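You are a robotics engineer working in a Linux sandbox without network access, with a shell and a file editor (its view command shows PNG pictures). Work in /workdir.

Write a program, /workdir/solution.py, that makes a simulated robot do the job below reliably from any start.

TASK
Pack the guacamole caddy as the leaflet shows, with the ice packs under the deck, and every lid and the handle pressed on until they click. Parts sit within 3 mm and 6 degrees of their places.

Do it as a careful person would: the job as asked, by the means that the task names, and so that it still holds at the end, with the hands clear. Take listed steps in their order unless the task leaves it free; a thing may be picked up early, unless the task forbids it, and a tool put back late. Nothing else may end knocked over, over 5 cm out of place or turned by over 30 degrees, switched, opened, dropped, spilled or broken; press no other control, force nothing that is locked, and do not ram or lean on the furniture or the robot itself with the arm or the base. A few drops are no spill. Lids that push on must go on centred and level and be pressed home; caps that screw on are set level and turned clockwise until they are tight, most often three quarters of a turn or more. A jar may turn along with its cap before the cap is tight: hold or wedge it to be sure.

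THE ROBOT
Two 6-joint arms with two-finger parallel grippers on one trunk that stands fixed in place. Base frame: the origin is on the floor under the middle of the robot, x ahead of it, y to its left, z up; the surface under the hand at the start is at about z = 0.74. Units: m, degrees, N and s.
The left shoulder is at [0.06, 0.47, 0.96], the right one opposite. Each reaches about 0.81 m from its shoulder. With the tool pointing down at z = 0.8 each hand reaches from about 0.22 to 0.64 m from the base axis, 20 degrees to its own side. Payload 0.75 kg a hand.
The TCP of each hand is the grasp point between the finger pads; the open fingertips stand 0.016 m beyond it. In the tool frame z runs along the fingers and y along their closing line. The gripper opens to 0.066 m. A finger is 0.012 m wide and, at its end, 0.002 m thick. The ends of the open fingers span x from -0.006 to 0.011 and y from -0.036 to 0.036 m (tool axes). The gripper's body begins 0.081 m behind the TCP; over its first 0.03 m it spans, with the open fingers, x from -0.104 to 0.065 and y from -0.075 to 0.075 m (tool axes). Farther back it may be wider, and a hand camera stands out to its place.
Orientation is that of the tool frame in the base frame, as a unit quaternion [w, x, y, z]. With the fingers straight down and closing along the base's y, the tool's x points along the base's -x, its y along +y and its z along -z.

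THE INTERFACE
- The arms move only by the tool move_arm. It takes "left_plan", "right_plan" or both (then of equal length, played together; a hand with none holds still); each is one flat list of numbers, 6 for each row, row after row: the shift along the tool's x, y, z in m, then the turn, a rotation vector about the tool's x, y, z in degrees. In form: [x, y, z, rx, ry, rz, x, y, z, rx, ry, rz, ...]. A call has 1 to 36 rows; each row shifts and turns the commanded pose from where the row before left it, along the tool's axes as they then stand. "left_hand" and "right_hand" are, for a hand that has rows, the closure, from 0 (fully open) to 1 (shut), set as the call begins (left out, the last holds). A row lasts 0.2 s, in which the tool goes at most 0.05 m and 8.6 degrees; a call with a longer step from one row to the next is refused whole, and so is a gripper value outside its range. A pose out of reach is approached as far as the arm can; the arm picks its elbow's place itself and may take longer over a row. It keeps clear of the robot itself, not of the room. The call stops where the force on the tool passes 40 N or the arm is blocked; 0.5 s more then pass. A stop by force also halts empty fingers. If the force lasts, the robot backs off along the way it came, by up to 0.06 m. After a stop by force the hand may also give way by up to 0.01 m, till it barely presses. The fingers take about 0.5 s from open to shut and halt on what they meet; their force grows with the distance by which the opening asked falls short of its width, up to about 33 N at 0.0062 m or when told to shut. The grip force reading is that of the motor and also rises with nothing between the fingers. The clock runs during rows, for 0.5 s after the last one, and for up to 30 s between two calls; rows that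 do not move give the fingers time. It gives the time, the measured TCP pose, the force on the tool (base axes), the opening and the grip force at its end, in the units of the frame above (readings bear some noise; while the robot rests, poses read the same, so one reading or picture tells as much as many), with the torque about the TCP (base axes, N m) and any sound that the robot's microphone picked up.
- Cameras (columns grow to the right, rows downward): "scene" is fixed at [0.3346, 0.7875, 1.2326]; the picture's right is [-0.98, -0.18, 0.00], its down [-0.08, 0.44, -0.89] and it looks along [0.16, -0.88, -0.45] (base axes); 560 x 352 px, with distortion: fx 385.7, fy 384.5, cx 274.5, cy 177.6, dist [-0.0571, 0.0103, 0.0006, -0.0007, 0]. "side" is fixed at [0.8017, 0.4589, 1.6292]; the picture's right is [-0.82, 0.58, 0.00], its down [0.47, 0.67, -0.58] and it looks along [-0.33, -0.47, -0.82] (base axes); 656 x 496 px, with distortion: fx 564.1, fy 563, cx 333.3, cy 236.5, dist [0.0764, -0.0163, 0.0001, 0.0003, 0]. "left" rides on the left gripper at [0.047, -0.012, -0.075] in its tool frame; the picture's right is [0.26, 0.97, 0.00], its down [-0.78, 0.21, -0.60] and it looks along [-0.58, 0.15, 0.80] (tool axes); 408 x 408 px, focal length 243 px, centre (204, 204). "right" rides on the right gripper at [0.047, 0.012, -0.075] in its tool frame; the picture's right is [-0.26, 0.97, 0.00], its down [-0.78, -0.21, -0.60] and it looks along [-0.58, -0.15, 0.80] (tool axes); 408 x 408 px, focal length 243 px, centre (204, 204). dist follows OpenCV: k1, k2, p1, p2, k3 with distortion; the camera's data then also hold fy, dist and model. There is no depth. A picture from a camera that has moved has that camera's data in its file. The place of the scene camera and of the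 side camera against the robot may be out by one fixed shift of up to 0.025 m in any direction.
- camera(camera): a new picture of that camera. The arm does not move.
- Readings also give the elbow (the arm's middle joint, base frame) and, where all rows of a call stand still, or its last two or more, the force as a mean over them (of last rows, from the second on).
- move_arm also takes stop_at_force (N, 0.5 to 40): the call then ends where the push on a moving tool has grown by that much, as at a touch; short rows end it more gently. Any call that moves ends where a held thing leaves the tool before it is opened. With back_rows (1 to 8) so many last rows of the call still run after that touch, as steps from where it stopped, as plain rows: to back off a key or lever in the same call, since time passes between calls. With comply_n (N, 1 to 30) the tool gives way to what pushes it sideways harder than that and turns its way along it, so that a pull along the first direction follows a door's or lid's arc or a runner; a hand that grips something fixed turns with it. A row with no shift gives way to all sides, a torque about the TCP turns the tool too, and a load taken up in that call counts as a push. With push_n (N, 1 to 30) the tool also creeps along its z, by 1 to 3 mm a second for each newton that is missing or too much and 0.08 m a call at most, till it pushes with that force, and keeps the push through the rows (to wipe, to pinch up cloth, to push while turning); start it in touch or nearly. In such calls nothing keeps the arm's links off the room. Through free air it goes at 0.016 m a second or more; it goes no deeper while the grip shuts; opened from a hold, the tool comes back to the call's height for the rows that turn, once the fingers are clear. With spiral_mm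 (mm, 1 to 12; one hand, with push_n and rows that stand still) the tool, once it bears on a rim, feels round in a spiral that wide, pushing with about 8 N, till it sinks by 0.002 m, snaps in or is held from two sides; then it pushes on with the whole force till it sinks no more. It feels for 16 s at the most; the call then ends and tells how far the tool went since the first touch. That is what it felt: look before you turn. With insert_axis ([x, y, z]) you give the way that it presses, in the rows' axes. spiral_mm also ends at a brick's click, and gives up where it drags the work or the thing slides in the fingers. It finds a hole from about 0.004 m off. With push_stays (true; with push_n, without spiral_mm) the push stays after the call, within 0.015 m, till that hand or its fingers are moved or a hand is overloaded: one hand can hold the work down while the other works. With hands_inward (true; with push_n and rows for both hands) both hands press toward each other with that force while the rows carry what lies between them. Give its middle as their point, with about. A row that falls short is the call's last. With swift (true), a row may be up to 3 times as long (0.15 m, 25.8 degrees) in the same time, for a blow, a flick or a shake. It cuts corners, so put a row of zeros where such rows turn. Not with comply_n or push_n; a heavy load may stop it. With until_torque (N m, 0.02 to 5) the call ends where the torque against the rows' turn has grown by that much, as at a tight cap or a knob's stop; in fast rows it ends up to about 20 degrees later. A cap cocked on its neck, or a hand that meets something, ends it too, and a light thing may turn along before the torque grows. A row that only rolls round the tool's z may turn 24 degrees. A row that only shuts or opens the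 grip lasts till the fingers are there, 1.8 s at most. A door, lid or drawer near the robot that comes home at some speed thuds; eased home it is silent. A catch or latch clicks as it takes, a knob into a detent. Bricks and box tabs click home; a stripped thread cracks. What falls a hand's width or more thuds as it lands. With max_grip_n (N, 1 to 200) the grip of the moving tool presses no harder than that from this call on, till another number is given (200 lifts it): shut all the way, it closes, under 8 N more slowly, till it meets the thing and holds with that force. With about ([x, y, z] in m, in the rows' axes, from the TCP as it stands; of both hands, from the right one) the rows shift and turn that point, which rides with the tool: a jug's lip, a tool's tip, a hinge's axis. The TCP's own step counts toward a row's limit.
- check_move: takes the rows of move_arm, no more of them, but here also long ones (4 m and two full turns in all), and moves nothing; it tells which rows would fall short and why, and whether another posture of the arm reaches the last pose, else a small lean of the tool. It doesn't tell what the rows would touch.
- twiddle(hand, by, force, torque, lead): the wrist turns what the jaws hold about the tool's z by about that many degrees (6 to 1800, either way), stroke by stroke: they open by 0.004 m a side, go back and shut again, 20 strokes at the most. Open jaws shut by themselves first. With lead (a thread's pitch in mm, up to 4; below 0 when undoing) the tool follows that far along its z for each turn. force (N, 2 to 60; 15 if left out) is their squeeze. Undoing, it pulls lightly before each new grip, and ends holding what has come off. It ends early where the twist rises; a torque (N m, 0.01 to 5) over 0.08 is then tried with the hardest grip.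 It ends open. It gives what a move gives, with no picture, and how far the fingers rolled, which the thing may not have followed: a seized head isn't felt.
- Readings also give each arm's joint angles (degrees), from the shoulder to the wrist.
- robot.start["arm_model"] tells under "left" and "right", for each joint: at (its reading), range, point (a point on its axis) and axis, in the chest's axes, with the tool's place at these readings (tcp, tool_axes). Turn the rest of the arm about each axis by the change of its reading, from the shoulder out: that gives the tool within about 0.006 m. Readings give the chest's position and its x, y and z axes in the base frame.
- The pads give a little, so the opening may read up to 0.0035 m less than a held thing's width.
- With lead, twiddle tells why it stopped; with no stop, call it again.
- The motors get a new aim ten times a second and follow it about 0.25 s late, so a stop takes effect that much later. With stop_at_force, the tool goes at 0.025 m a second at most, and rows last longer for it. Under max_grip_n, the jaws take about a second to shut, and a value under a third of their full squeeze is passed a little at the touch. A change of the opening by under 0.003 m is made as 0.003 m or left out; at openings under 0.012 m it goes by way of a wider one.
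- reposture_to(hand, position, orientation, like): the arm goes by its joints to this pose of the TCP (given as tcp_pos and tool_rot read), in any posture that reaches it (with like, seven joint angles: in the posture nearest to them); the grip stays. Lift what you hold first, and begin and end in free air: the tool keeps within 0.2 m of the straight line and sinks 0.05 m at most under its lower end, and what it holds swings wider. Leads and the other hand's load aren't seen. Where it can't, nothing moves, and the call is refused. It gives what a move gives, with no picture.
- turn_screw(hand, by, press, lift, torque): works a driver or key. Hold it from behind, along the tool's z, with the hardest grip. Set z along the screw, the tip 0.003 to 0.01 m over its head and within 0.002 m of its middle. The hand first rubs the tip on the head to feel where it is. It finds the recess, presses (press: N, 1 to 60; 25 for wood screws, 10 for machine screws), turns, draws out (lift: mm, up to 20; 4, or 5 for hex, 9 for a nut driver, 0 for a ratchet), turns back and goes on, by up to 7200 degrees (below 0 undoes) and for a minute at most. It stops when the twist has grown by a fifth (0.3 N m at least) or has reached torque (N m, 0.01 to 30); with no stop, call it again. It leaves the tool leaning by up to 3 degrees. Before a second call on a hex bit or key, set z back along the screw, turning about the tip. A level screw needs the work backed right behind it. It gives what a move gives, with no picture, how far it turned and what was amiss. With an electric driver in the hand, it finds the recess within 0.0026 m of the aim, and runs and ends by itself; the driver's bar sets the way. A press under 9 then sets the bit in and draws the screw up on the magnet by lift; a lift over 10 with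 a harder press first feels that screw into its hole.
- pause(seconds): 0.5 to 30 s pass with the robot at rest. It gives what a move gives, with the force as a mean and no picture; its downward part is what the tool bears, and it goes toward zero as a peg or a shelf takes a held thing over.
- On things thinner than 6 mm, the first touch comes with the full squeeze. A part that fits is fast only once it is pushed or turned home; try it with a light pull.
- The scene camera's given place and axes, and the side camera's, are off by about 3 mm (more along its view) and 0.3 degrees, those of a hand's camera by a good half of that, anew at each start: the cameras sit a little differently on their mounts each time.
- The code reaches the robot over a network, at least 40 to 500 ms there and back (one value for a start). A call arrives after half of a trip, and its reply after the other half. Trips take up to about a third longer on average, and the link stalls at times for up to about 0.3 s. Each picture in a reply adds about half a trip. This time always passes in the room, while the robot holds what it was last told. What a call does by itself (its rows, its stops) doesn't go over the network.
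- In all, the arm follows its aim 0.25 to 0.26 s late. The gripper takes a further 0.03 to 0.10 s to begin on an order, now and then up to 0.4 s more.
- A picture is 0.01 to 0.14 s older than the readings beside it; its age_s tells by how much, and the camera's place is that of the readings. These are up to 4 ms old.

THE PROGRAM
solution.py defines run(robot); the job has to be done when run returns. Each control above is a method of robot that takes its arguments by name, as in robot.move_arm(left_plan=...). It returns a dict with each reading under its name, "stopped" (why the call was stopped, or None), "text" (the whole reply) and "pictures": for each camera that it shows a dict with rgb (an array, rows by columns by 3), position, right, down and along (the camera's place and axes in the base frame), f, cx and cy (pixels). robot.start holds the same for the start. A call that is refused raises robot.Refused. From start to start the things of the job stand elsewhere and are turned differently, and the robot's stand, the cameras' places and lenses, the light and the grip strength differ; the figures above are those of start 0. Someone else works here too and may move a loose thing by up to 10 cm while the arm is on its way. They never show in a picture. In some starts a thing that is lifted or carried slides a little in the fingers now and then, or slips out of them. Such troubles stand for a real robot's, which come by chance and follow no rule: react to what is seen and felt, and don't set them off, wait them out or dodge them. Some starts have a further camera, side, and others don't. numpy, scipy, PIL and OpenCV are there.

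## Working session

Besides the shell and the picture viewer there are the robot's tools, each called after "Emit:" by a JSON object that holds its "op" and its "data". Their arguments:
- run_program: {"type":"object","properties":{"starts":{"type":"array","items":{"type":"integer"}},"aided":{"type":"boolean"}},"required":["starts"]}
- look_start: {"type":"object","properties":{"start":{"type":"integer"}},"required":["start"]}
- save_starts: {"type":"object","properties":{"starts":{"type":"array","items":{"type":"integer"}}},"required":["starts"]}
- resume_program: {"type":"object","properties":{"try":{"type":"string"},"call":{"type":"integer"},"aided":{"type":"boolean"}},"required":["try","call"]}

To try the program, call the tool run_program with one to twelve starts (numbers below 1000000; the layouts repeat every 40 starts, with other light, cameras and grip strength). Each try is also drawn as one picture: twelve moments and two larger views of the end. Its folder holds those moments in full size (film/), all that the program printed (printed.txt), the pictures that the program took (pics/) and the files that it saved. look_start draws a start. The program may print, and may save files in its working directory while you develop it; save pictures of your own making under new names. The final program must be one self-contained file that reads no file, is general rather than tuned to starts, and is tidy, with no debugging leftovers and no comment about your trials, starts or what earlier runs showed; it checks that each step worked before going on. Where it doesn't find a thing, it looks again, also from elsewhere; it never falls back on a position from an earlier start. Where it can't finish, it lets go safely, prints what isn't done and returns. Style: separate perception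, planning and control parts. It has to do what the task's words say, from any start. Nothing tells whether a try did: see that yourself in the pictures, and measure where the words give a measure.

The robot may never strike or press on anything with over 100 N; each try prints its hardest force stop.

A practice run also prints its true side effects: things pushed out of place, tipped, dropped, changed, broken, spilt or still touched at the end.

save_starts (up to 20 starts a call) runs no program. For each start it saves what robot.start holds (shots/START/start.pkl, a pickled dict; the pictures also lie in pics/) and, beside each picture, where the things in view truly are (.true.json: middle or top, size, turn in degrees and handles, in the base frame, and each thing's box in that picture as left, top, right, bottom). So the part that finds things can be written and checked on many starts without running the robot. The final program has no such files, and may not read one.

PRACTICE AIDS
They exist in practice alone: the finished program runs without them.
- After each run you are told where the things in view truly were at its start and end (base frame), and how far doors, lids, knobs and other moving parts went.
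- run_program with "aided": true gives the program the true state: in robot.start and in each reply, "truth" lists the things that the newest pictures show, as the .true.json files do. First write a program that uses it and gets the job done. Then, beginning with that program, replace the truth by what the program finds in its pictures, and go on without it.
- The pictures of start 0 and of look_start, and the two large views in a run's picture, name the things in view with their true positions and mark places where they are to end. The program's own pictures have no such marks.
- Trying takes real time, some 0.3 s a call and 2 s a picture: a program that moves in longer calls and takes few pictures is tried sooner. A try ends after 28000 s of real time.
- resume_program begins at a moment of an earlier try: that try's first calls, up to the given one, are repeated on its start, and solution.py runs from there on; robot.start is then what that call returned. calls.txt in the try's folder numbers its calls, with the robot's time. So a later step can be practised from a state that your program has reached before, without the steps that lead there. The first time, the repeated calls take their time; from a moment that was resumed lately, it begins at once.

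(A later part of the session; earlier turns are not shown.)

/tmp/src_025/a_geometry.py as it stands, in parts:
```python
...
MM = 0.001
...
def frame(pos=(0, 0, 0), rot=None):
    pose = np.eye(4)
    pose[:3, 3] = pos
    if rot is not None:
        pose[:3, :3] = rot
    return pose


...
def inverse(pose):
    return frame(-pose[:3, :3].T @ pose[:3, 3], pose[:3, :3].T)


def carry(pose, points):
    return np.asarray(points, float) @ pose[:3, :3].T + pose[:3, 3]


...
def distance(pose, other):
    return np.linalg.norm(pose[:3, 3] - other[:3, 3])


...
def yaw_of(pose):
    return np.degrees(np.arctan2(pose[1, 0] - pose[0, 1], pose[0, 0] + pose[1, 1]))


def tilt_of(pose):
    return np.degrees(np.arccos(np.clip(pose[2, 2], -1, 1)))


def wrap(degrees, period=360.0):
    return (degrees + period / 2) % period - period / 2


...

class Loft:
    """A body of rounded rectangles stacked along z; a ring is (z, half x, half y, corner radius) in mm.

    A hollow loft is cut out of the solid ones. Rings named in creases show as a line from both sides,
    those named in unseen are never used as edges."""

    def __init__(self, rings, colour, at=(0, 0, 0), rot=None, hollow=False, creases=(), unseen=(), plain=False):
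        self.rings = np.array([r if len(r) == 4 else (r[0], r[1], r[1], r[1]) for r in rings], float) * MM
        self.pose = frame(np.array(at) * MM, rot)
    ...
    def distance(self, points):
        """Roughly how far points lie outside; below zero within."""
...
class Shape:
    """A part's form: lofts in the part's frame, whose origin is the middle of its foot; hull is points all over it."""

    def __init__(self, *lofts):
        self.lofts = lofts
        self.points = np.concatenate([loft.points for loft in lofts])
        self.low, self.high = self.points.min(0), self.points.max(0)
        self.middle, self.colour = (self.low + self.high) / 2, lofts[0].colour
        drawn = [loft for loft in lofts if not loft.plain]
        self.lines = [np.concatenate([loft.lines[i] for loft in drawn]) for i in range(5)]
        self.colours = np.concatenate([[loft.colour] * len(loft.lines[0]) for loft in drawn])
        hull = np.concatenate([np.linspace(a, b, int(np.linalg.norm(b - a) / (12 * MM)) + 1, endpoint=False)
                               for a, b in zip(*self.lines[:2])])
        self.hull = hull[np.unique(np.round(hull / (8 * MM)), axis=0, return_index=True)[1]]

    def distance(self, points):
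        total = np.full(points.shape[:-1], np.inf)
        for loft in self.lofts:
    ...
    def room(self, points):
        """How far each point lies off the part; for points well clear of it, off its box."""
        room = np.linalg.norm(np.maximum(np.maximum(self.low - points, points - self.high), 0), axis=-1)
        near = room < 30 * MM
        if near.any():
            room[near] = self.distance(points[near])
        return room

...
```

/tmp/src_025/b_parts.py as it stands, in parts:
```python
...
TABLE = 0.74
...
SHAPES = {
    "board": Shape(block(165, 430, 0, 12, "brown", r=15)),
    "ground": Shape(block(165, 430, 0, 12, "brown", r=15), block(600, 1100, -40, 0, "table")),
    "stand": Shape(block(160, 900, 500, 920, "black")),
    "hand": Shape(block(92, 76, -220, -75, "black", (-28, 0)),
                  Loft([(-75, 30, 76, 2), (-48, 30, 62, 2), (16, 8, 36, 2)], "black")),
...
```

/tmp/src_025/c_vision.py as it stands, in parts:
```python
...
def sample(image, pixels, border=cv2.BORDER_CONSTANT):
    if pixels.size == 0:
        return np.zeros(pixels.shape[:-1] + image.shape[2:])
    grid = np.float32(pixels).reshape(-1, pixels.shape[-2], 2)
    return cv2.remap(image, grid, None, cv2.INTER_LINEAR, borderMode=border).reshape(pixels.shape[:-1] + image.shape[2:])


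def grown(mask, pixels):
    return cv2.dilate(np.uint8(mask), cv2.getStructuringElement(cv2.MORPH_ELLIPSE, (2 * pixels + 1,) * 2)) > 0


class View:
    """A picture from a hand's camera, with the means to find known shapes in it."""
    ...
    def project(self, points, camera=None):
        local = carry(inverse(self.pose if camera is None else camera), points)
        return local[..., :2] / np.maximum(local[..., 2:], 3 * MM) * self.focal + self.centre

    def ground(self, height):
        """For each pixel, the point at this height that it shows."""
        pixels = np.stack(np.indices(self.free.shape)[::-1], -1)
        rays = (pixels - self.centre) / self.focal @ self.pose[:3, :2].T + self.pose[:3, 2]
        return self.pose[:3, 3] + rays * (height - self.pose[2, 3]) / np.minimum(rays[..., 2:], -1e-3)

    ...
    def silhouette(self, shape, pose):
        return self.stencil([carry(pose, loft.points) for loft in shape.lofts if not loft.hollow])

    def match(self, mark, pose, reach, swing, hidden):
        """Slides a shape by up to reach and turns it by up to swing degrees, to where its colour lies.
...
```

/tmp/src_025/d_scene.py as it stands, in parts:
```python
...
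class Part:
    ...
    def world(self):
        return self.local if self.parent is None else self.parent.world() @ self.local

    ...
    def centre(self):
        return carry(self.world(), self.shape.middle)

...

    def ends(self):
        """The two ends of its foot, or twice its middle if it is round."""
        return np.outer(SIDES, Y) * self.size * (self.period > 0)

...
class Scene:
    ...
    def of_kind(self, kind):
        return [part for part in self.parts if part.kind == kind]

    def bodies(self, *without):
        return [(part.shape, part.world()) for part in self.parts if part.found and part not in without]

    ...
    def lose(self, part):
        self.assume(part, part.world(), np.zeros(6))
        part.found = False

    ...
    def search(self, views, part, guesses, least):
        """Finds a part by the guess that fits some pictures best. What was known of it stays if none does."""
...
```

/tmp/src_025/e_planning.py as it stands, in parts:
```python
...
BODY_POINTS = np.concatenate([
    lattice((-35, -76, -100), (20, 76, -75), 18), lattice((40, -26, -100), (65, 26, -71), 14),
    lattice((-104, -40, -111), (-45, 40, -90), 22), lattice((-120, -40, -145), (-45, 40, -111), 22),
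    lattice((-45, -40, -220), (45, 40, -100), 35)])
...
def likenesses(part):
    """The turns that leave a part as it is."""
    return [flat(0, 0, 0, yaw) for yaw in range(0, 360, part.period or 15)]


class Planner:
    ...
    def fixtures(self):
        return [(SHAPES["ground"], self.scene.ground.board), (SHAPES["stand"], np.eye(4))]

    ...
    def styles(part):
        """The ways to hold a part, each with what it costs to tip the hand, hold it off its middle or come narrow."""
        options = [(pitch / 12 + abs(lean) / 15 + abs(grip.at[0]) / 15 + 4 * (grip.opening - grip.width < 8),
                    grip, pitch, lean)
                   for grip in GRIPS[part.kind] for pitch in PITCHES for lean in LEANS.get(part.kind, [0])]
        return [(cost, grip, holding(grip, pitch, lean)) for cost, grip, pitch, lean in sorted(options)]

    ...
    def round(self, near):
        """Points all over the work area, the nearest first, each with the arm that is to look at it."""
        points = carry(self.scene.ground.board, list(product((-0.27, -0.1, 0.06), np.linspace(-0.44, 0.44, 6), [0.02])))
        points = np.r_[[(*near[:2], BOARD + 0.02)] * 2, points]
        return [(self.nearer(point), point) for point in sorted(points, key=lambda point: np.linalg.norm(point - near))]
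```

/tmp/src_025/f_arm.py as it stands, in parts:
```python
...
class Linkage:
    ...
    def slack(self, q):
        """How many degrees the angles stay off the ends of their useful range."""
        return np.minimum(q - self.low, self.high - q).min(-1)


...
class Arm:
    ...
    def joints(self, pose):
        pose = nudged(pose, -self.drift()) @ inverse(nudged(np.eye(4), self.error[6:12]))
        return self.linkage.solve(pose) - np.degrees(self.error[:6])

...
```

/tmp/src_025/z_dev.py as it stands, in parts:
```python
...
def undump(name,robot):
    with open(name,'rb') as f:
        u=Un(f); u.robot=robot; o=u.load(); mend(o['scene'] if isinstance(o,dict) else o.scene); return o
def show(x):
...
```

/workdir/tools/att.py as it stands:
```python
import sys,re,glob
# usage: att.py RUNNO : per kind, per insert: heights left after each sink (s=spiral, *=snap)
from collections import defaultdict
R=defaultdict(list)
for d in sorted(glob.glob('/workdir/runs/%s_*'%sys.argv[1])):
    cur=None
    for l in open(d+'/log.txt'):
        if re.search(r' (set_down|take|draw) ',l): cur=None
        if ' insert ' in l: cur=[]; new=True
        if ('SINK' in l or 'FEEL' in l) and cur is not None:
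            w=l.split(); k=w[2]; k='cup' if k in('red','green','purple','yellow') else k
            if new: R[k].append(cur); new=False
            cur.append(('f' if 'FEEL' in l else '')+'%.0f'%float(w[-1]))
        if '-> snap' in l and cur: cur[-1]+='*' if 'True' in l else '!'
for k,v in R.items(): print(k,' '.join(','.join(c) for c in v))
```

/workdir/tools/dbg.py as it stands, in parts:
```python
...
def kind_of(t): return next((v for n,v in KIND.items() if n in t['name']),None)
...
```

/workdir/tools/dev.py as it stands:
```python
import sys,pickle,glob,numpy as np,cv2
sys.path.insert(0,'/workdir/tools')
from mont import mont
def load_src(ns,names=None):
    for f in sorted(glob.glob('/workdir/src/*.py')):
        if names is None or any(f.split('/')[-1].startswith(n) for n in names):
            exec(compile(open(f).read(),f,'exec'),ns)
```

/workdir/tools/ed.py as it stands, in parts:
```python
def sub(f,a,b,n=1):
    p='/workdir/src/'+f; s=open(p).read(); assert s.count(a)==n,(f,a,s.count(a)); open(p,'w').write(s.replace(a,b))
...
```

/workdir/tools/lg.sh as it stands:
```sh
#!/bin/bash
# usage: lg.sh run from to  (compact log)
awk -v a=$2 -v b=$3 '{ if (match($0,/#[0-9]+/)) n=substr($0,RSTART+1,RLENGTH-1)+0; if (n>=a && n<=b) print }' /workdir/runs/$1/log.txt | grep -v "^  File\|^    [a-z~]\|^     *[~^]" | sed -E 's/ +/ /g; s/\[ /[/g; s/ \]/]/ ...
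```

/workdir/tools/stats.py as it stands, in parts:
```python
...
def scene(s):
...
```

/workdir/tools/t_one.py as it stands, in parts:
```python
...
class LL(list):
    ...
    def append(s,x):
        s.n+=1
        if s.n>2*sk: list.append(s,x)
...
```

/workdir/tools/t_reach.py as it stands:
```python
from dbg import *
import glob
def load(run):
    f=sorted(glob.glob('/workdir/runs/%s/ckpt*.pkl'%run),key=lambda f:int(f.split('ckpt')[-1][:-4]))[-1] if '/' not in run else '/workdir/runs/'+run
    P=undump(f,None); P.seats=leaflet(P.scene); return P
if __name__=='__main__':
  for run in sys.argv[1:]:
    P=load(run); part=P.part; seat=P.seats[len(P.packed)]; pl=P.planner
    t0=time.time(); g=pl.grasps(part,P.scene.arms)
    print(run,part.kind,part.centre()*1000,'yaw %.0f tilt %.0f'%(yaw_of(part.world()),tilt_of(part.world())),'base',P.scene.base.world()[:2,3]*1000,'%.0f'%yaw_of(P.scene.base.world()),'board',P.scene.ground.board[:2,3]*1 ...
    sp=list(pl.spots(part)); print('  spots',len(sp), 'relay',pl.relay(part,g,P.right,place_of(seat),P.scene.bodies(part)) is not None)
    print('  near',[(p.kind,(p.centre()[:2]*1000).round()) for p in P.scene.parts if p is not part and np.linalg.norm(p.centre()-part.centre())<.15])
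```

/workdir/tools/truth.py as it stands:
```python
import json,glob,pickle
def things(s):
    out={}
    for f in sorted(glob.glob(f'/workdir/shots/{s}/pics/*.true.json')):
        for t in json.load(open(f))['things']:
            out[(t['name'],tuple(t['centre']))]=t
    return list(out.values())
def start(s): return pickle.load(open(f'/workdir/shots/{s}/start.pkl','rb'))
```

```bash
cd /workdir && tools/lg.sh 025_start11 128 150 260 | grep -v "lookout" | sed -E 's/(lid|cov|red|pur|gre|yel|sha|tub|dec|han)(\[[^]]*\](t[0-9]+\/[0-9]+)?|:[0-9]+\/[-0-9.]+) ?//g' | cut -c1-170 | tail -32; cd tools; cat > x.py <<'E'
from t_reach import *
P=load('025_start15'); part=P.part; pl=P.planner; sc=P.scene
for arm in sc.arms:
  for cost,grip,hold in pl.styles(part)[:1]+[s for s in pl.styles(part) if s[1].floor<8 and abs(s[2][2,1])<.01][2::3]:
    for like in likenesses(part):
        pose=part.world()@like@hold; q=arm.joints(pose)
        print(arm.side,show(pose),q.round(),'slack %.0f'%arm.linkage.slack(q),[round(pl.room(carry(pose,BODY_POINTS),[f])*1000) for f in pl.fixtures()])
E
python x.py | head -12
```

```text
 #135 FEEL ice left 0.8
 #135 t347 release base
 #136 jaws 0.058 moved [-0.3 -0.1 0] err [-0.3 -0.1 0 0 -0.1 -0.3] F [7.4 3.4 7.2] w 58.2
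 #137 follow moved [-9.1 -2.1 34.9] err [-9.1 -2.1 -20.6 -2.1 2.1 0.3] F [-1.1 -1.9 -2.3] w 58.2
#137 t351 verify ice seat[539.4 -100 755.7]
 #138 look right bas:138/0.77 ice:128/0.67 ice:13/0.69 
 err bas[2 0 0] ice[9 1 1] ice[2 0 0]
#138 t351 visit right 
 #139 follow moved [-3.7 1.8 18.9] err [-3.7 1.8 -1.1 -0.3 0.1 0.7] F [0.2 -0.9 -1.8] w 58.2
 #140 jaws 0.066 moved [0 0 0.4] err [0 0 0.4 0 0.1 -0.1] F [-0.7 -1.2 -2.3] w 65.9
 #140 t355 travel right [474.9 -153.1 902.9]/az37/p25
 #141 follow moved [-56. -47.9 65.8] err [-2.5 3.7 -1.2 -0.2 -0.1 0.4] F [3. 2.5 0.2] w 65.9
 #142 look right bas:292/0.83 ice:82/0.81 ice:40/0.73 
 err bas[0 0 0] ice[8 3 0] ice[0 0 0]
#142 t358 visit right 
 #142 t358 travel right [453.8 -167. 955.8]/az38/p25
 #143 follow moved [-18.8 -18.6 53.6] err [-1. -1.5 -1.4 -0.4 0.3 0] F [0.3 1.1 -0.7] w 65.9
 #144 look right bas:333/0.83 ice:68/0.83 ice:62/0.64 
 err bas[0 -1 0] ice[8 3 -1]t1/0 ice[0 -1 0] 
#144 TROUBLE the ice sits 7.6 mm aside, -0.8 mm high and 1 degrees askew
== call 144 t 361.8 packed 1 cpu 82.3
#144 t362 fill seat[534.4 -101.5 755.8]
#144 t362 take ice right(0, 0)/h90/p11/c7.6
 #145 jaws 0.066 moved [0.8 -0.2 1.] err [0.8 -0.2 1. 0 0 0] F [1. 1. -0.2] w 65.9
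 #145 t367 travel right [542. -99.8 842.7]/az13/p11
 #146 follow moved [88.5 69.2 -110.7] err [-0.4 0.5 1.9 0.1 -0.1 0.3] F [-3.3 -2.7 0.2] w 65.9
 #147 look right bas:192/0.86 ice:102/0.83 ice:16/0.64 
 err bas[0 -1 0] ice[8 1 0] ice[-1 -1 0]
 #148 follow moved [1.1 -3. -45.5] err [-0.6 -0.2 -1.9 0 0.1 0.1] F [-3. -1. -0.2] w 65.9
 #149 look right bas:121/0.83 ice:130/0.83 
 err bas[0 -1 0] ice[5 0 0]t2/0
 #150 follow moved [-1.6 0.3 -15.3] err [0.3 0.3 1.4 0 -0.1 -0.1] F [-1.5 -0.4 0.3] w 65.9
left [211.83 -31.59 759.91]/az86/p1 [ -73.   49.   71.    2.   61. -155.] slack 12 [80, -25]
left [211.45 -37.17 760.02]/az-94/p1 [-74.  50.  69.   2.  62.  25.] slack 12 [78, -26]
left [211.68 -33.86 761.03]/az86/p9 [ -75.   57.   56.    6.   78. -157.] slack 5 [69, -26]
left [211.61 -34.86 761.05]/az-94/p11 [-72.  44.  81.  -3.  47.  30.] slack 18 [66, -25]
left [211.45 -37.29 761.74]/az86/p24 [ -76.   77.   17.   10.  111. -157.] slack -15 [48, -28]
left [211.85 -31.4  761.62]/az-94/p26 [-70.  39.  96. -25.  26.  53.] slack 11 [45, -24]
left [211.24 -40.35 761.31]/az86/p38 [ -78.   79.   17.   14.  122. -157.] slack -17 [33, -30]
left [212.06 -28.37 761.06]/az-94/p40 [-67.  39. 106. -91.  20. 120.] slack 5 [33, -22]
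left [211.12 -42.14 760.48]/az86/p47 [ -78.   81.   17.   17.  129. -156.] slack -19 [22, -30]
left [212.17 -26.61 760.16]/az-94/p49 [ -65.   40.  110. -122.   29.  151.] slack 14 [17, -21]
right [211.83 -31.59 759.91]/az86/p1 [ 72.  40.  90.  -2.  51. -13.] slack 22 [80, -25]
right [211.45 -37.17 760.02]/az-94/p1 [ 72.  39.  91.  -2.  50. 167.] slack 0 [78, -26]
```

```bash
cd /workdir && ls runs/025_start15/ | grep -v "ckpt\|look" | tr '\n' ' '; ls runs/025_start15/film | head -30; python - <<'E'
import cv2,numpy as np
a=cv2.imread('/workdir/start0/pics/000_side.png'); b=cv2.imread('/workdir/start0/pics/000_scene.png')
b=cv2.copyMakeBorder(b,0,a.shape[0]-b.shape[0],0,0,0)
cv2.imwrite('/tmp/a.jpg',np.hstack([a,b]))
E
```

```text
calls.txt fall133.jpg film film.png log.txt moves.pkl pics printed.txt solution.py survey.jpg survey.pkl 00_0s.png
01_20s.png
02_63s.png
03_80s.png
04_94s.png
05_117s.png
06_137s.png
07_169s.png
08_192s.png
09_227s.png
10_258s.png
11_303s.png
```

View /tmp/a.jpg

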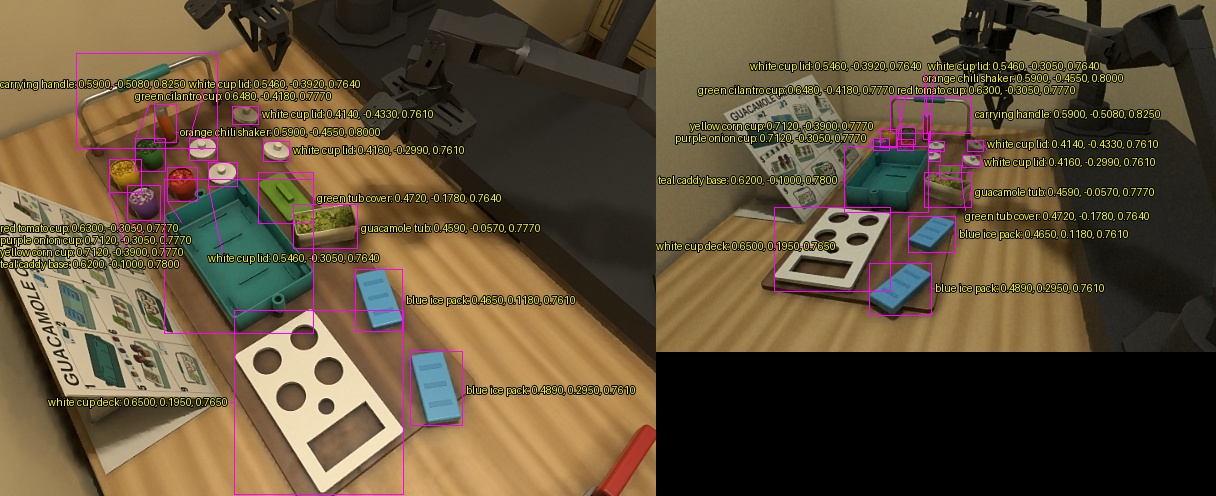

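```bash
cd /workdir/tools && cat > x.py <<'E'
import truth as T, numpy as np, cv2
np.set_printoptions(precision=3,suppress=True)
ims=[]
for s in (0,15):
  st=T.start(s)
  for cam in ('side','scene'):
    if cam not in st['pictures']: continue
    p=st['pictures'][cam]; R=np.stack([p['right'],p['down'],p['along']]); K=np.array([[p['f'],0,p['cx']],[0,p.get('fy',p['f']),p['cy']],[0,0,1]])
    im=(255*(p['rgb'][...,::-1]/255.)**.5).astype(np.uint8).copy()
    def line(a,b,c):
        P=np.linspace(a,b,60); L=(P-p['position'])@R.T; L=L[(L[:,2]>.1)&(np.abs(L[:,:2]).max(1)<L[:,2])]
        if len(L):
          uv=cv2.projectPoints(L,np.zeros(3),np.zeros(3),K,np.array(p['dist'],float))[0][:,0]
          for u,v in uv: cv2.circle(im,(int(u),int(v)),1,c,-1)
    line((.2,-.7,.74),(.2,.6,.74),(0,255,0)); line((.16,-.7,.74),(.16,.6,.74),(0,0,255)); line((.16,-.7,.78),(.16,.6,.78),(255,0,0))
    for y in(-.47,.47): line((.06,y,.74),(.06,y,.96),(0,255,255))
    ims.append(cv2.copyMakeBorder(im,0,496-im.shape[0],0,656-im.shape[1],0))
    print(s,cam,p['position'])
cv2.imwrite('/tmp/a.jpg',np.hstack(ims[:2]))
E
python x.py
```

```text
0 side [0.802 0.459 1.629]
0 scene [0.335 0.787 1.233]
15 side [0.16  0.381 1.7  ]
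15 scene [0.032 0.733 1.135]
```

View /tmp/a.jpg

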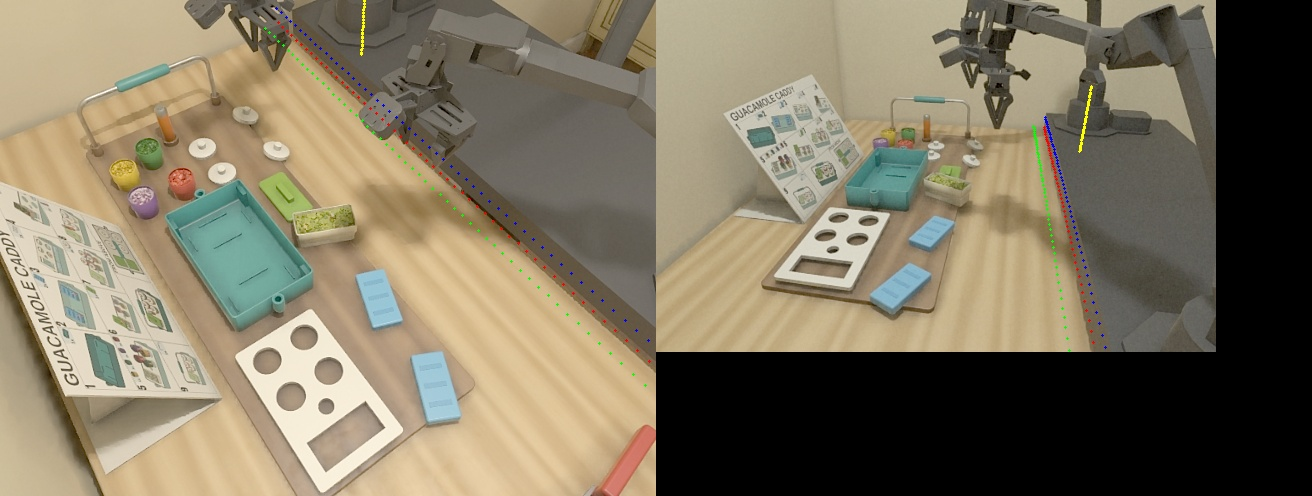

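```bash
cd /workdir/tools && cat > x.py <<'E'
import truth as T, numpy as np, cv2
np.set_printoptions(precision=3,suppress=True)
rows=[]
for s in range(40):
  try: st=T.start(s)
  except Exception as e: continue
  for cam in ('side','scene'):
    if cam not in st['pictures']: continue
    p=st['pictures'][cam]; R=np.stack([p['right'],p['down'],p['along']]); K=np.array([[p['f'],0,p['cx']],[0,p.get('fy',p['f']),p['cy']],[0,0,1]])
    if p['position'][0]<.55: continue
    zs=np.arange(.70,.90,.002); ys=np.arange(-.3,.3,.01)
    P=np.array([(.165,y,z) for z in zs for y in ys]); L=(P-p['position'])@R.T
    uv=cv2.projectPoints(L,np.zeros(3),np.zeros(3),K,np.array(p['dist'],float))[0][:,0].astype(np.float32).reshape(len(zs),len(ys),2)
    im=cv2.remap(p['rgb'].astype(np.float32).mean(-1),uv,None,1,borderValue=np.nan); pr=np.nanmedian(im,1)
    d=np.diff(pr); 
    if np.isnan(d).any(): continue
    i=d.argmin(); j=i+6+d[i+6:].argmax()
    print(s,cam,np.array(p['position']),'foot z %.3f top z %.3f'%(zs[i]+.001,zs[j]+.001),'%.1f'%d[j])
E
python x.py 2>/dev/null | head -14
```

```text
0 side [0.802 0.459 1.629] foot z 0.733 top z 0.823 6.1
1 side [0.755 0.616 1.447] foot z 0.741 top z 0.829 4.2
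3 side [0.615 0.581 1.687] foot z 0.725 top z 0.793 2.6
4 side [0.83  0.435 1.64 ] foot z 0.725 top z 0.813 3.7
5 side [0.715 0.912 1.791] foot z 0.745 top z 0.889 1.9
6 side [0.819 0.499 1.599] foot z 0.753 top z 0.817 8.5
9 side [0.841 0.639 1.421] foot z 0.729 top z 0.797 8.3
12 side [0.823 0.568 1.476] foot z 0.713 top z 0.805 4.4
13 side [0.646 0.531 1.64 ] foot z 0.751 top z 0.839 5.5
14 side [0.641 0.582 1.544] foot z 0.717 top z 0.819 3.8
17 side [0.867 1.088 2.105] foot z 0.727 top z 0.829 3.4
18 side [0.594 0.697 1.916] foot z 0.701 top z 0.781 2.9
22 side [0.838 0.397 1.661] foot z 0.733 top z 0.799 4.6
23 side [0.722 0.476 1.571] foot z 0.709 top z 0.801 5.8
```

```bash
cd /workdir/tools && cat > x.py <<'E'
from dbg import *
import glob,re,collections
for s in (9,16,17,18,10,13,14,12):
    run='/workdir/runs/025_start%d/'%s; c=collections.Counter()
    for f in glob.glob(run+'ckpt*.pkl'):
        P=undump(f,None)
        for p in P.scene.parts:
            if p.missed and p.found: c[p.kind+('*' if p in P.packed else '')]+=1
    low=[];held=[];kind=None;n=0
    for l in open(run+'log.txt'):
        m=re.match(r'#\d+ t\d+ (take|draw) (\w+)',l)
        if m: kind=m.group(2)[:3]
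        if ' look ' in l:
            n+=1; k=re.search(r'#(\d+)',l).group(1)
            b=[(int(a),float(b)) for a,b in re.findall(r'bas:(\d+)/([-\d.]+)',l)]
            if b and b[0][0]>30 and max(x[1] for x in b)<.58: low.append('%s%s:%d/%.2f'%(k,l.split()[2][0],b[0][0],max(x[1] for x in b)))
            if 'inhand' in l and kind not in('lid','ice'):
                b=[(int(a),float(b)) for a,b in re.findall(kind+r':(\d+)/([-\d.]+)',l)]
                if b and max(x[1] for x in b)<.63: held.append('%s%s:%d/%.2f'%(k,kind,b[0][0],max(x[1] for x in b)))
    print(s,n,'looks; missed at steps',dict(c),'| base low',len(low),low[:5],'| held low',len(held),held[:5])
E
python x.py; python att.py 025 | tail -15
```

```text
9 146 looks; missed at steps {} | base low 0 [] | held low 0 []
16 151 looks; missed at steps {} | base low 0 [] | held low 0 []
17 134 looks; missed at steps {} | base low 0 [] | held low 0 []
18 146 looks; missed at steps {} | base low 0 [] | held low 0 []
10 37 looks; missed at steps {} | base low 0 [] | held low 0 []
13 35 looks; missed at steps {} | base low 0 [] | held low 0 []
14 104 looks; missed at steps {} | base low 2 ['251r:68/0.55', '310r:70/0.54'] | held low 0 []
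12 342 looks; missed at steps {'base': 1, 'cover*': 1, 'lid*': 3} | base low 39 ['354r:32/0.56', '672l:178/0.27', '674l:155/0.33', '685l:262/0.45', '686l:259/0.45'] | held low 41 ['683han:169/0.46', '693han:169/0.44', '704han:159/0.44', '715han:172/0.43', '726han:157/0.43']
ice 0 5,f0 1 6,f1 1 0 1 6,f1 5,f-0 5,f0 5,f3,6,f1 0 5,f0 1 0 5,f0 1 3,f0 1 32 0 1 4,f-0
deck 0 18,17,-0 0 1 -0 1 0
tub 1 13,-0 1 0 25,1 1
cup 0 0 0 24,0 0 0 0 0 0 0 1 0 1 0 0 -1 0 0 1 24,-0 0 0 0 0
cover 1* 1* 1* 6,1* 6,10,2* 0*
lid 1* 0* 1* 0* -0* 5,1* 1* 3* 1* 1* 3* 1* 1* 1* 1* 2* 1* 3* 0* 1*
shaker 2 48,1 2 1 0
handle 36,39 37,32,31,30,30,30,0 2* 3*
```

```bash
cd /workdir && cp -r src /tmp/src_pre026 && cat tools/t_fall.py; cd tools; cat > x.py <<'E'
from ed import *
sub('a_geometry.py','''        self.hull = hull[np.unique(np.round(hull / (8 * MM)), axis=0, return_index=True)[1]]
''','''        self.hull = hull[np.unique(np.round(hull / (8 * MM)), axis=0, return_index=True)[1]]
        core = np.random.default_rng(0).uniform(self.low, self.high, (8000, 3))
        self.core = core[np.abs(self.distance(core) + 2.5 * MM) < MM][:150]
''')
sub('a_geometry.py','''    """A part's form: lofts in the part's frame, whose origin is the middle of its foot; hull is points all over it."""
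''','''    """A part's form: lofts in the part's frame, whose origin is the middle of its foot.

    hull is points all over its surface, and core is points just under it."""
''')
sub('a_geometry.py','''class Loft:''','''def rooms(points, bodies):
    """How far each point lies off the nearest of some bodies, each a shape with its pose."""
    return np.min([np.ones(points.shape[:-1])] + [shape.room(carry(inverse(pose), points)) for shape, pose in bodies], 0)


class Loft:''')
open('/workdir/src/c_vision.py','a').write('''

class Volume:
    """The room round a point, in cells: which are taken, and where several pictures show a part's colours."""

    CELL, COUNT = 4 * MM, np.array([90, 90, 45])

    def __init__(self, views, part, point, bodies, ground):
        self.part, self.corner = part, np.r_[point[:2] - self.CELL * self.COUNT[:2] / 2, TABLE - 2 * self.CELL]
        cells = self.corner + self.CELL * np.indices(self.COUNT).reshape(3, -1).T
        room = rooms(cells, bodies)
        self.taken = np.minimum(room, rooms(cells, [ground])) < 0.5 * MM
        colours = {part.shape.colour, part.colour}
        alike = [body for body in bodies if body[0].colour in colours]
        self.votes = sum(self.vote(view, colours, cells, room < self.CELL / 2, alike) for view in views) / len(views)
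        self.painted = part.shape.lofts[0].distance(part.shape.core) < 0

    @staticmethod
    def vote(view, colours, cells, solid, alike):
        """For each cell: 1 if a picture shows the colours there, -2 if it shows others, 0 if it can't tell."""
        votes = (3 * sum(view.chance[colour] for colour in colours) - 2) * view.free
        for shape, pose in alike:
            votes[grown(view.silhouette(shape, pose), 2) & (votes > 0)] = 0
        pixels, depth = view.project(cells), np.float32(carry(inverse(view.pose), cells)[:, 2])
        spots = tuple(np.clip(pixels[:, ::-1] // 4, 0, np.array(votes.shape) // 4).astype(int).T)
        nearest = np.ones(np.array(votes.shape) // 4 + 1, np.float32)
        np.minimum.at(nearest, (spots[0][solid], spots[1][solid]), depth[solid])
        shown = depth < cv2.erode(nearest, np.ones((2, 2)))[spots] + 12 * MM
        return sample(votes, pixels.reshape(-1, 100, 2)).ravel() * shown

    def score(self, places, rots):
        """How well the part explains the pictures with its middle at these places. It tends to lie low and free."""
        shape = self.part.shape
        points = (shape.core - shape.middle) @ np.swapaxes(rots, -1, -2) + (places - self.corner)[..., None, :]
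        index = np.ravel_multi_index(np.moveaxis(np.int32(points / self.CELL + 0.5), -1, 0), self.COUNT, "clip")
        return (self.votes[index[..., self.painted]].mean(-1) - 4 * self.taken[index].mean(-1)
                - 3 * (places[..., 2] - TABLE) - (rots[..., 2, 2] < -0.2) * (self.part.kind in ("ice", "deck")))

    def guesses(self):
        """Unlike poses that score well, from random ones that climb."""
        shape, random = self.part.shape, np.random.default_rng(0)
        chance = np.maximum(self.votes, 0) ** 3 * ~self.taken + 1e-12
        rots = Rotation.random(20000, random).as_matrix()
        places = self.corner + self.CELL * np.transpose(np.unravel_index(
            random.choice(len(chance), len(rots), p=chance / chance.sum()), self.COUNT))
        marks = random.choice(shape.core[self.painted], len(rots)) - shape.middle
        places -= (rots @ marks[..., None])[..., 0]
        best = np.argsort(-self.score(places, rots))[:200]
        places, rots, size = places[best], rots[best], (shape.high - shape.low).max()
        for step in np.geomspace(10 * MM, 1.5 * MM, 20):
            steps = random.normal(size=(25, 1, 6)) * step * random.random((25, 1, 1)) * (np.arange(25) > 0)[:, None, None]
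            places, rots = places + steps[..., :3], Rotation.from_rotvec(steps[:, 0, 3:] * 4 / size).as_matrix()[:, None] @ rots
            scores = self.score(places, rots)
            places, rots = (each[scores.argmax(0), np.arange(len(best))] for each in (places, rots))
        kept = []
        for index in np.argsort(-scores.max(0)):
            pose = frame(places[index], rots[index]) @ frame(-shape.middle)
            if not any(self.part.resembles(pose, other) for other in kept):
                kept.append(pose)
        return kept[:8]
''')
sub('d_scene.py','''    def ends(self):''','''    def resembles(self, pose, other):
        """Whether two poses of it are much the same."""
        local = inverse(pose) @ other
        return (np.linalg.norm(carry(local, self.shape.middle) - self.shape.middle) < 10 * MM and tilt_of(local) < 20
                and abs(wrap(yaw_of(local), self.period or 1)) < 20)

    def ends(self):''')
E
python x.py; cat > t_vol.py <<'E'
from dbg import *
def views_of(run,ns):
    ds=[undump('/workdir/runs/%s/look%03d.pkl'%(run,n),None) for n in ns]; sc=ds[-1]['scene']; V=[]
    for d in ds:
        arm=next(a for a in sc.arms if a.side==d['arm'].side); q,w=arm.q,arm.width; arm.q,arm.width=d['arm'].q,d['arm'].width
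        V.append(View(arm,d['pic'])); arm.q,arm.width=q,w
    return sc,V,sum((d['truth'] or [] for d in ds),[])
CASES=[('025_start20','ice',[109,111,113]),('025_start20','ice',[115,117,119]),('025_start14','lid',[448,450])]
if __name__=='__main__':
  for run,kind,ns in CASES:
    sc,V,T=views_of(run,ns)
    part=min(sc.of_kind(kind),key=lambda p:p.found) if kind!='lid' else min(sc.of_kind(kind),key=lambda p:p.centre()[0])
    sc.lose(part); t0=time.time()
    vol=Volume(V,part,part.centre(),sc.bodies(),(SHAPES['ground'],sc.ground.board)); t1=time.time(); G=vol.guesses()
    print(run,kind,'%.1f %.1fs'%(t1-t0,time.time()-t1),{(tuple(t['centre']),t['tilt'],t['yaw']) for t in T if kind_of(t)==kind and np.linalg.norm(t['centre']-part.centre())<.15})
    for g in G:
        c=carry(g,part.shape.middle); print('  ',(c*1000).round(),'tilt %.0f yaw %.0f score %.2f'%(tilt_of(g),yaw_of(g),vol.score(c,g[:3,:3])))
E
python t_vol.py
```

```text
from dbg import *
import sys
def rum(sc,v,p,d=None):
    F=[]; m0=Scene.measure
    def measure(self,view,part,start=None):
        r=m0(self,view,part,start)
        if r: F.append((r.support,r.count,tilt_of(r.pose),carry(r.pose,part.shape.middle)*1000))
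        return r
    Scene.measure=measure; t0=time.time(); sc.search([v],p,sc.fallen,.72); Scene.measure=m0
    F.sort(key=lambda f:-f[0])
    print(p.kind,p.found,'%d fits %.1fs'%(len(F),time.time()-t0),*['%.2f/%d/t%.0f/%s'%(a,b,c,np.round(e).astype(int)) for a,b,c,e in F[:4]],'T',[(t['centre'],t['tilt']) for t in (d or {}).get('truth') or [] if kind_of(t)==p.kind][:2])
if __name__=='__main__':
    ims=[]
    for f in sys.argv[2:]:
        sc,v,d=look(f+'.pkl'); p=next((p for p in sc.of_kind(sys.argv[1]) if not p.found),None)
        if p is None: print(f,'found by plain search')
        else: rum(sc,v,p,d)
        ims.append(overlay(v,sc.bodies(),1))
    cv2.imwrite('/workdir/view/a.png',np.hstack(ims))
025_start20 ice 1.1 1.5s {((0.439, -0.101, 0.805), 44, -42.0)}
   [ 437. -103.  811.] tilt 40 yaw 138 score 0.42
   [ 438. -114.  814.] tilt 42 yaw 122 score 0.36
   [441. -96. 804.] tilt 43 yaw 149 score 0.35
   [ 446. -110.  807.] tilt 39 yaw 121 score 0.35
   [ 431. -107.  818.] tilt 38 yaw -40 score 0.30
   [ 429. -119.  825.] tilt 50 yaw 125 score 0.28
   [ 452. -114.  799.] tilt 48 yaw 102 score 0.25
   [444. -82. 796.] tilt 42 yaw 148 score 0.24
025_start20 ice 1.1 1.6s {((0.439, -0.101, 0.805), 44, -42.0)}
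   [437. -99. 807.] tilt 42 yaw 145 score 0.27
   [444. -91. 799.] tilt 42 yaw 143 score 0.23
   [ 434. -108.  812.] tilt 44 yaw 141 score 0.18
   [ 428. -115.  820.] tilt 44 yaw 137 score 0.18
   [432. -90. 805.] tilt 40 yaw -24 score 0.16
   [ 421. -126.  831.] tilt 47 yaw 137 score 0.15
   [444. -77. 794.] tilt 37 yaw 149 score 0.15
   [ 438. -115.  808.] tilt 61 yaw 119 score 0.13
025_start14 lid 1.0 1.6s {((0.375, -0.357, 0.752), 0, -6.0), ((0.459, -0.305, 0.764), 0, -90.0)}
   [ 367. -361.  753.] tilt 150 yaw -53 score 0.75
   [ 367. -357.  752.] tilt 148 yaw 124 score 0.74
   [ 376. -358.  757.] tilt 6 yaw 177 score 0.74
   [ 378. -359.  762.] tilt 26 yaw -171 score 0.73
   [ 368. -360.  761.] tilt 127 yaw 39 score 0.72
   [ 367. -362.  753.] tilt 154 yaw 179 score 0.71
   [ 372. -355.  766.] tilt 26 yaw -148 score 0.71
   [ 379. -355.  766.] tilt 42 yaw 13 score 0.70
```

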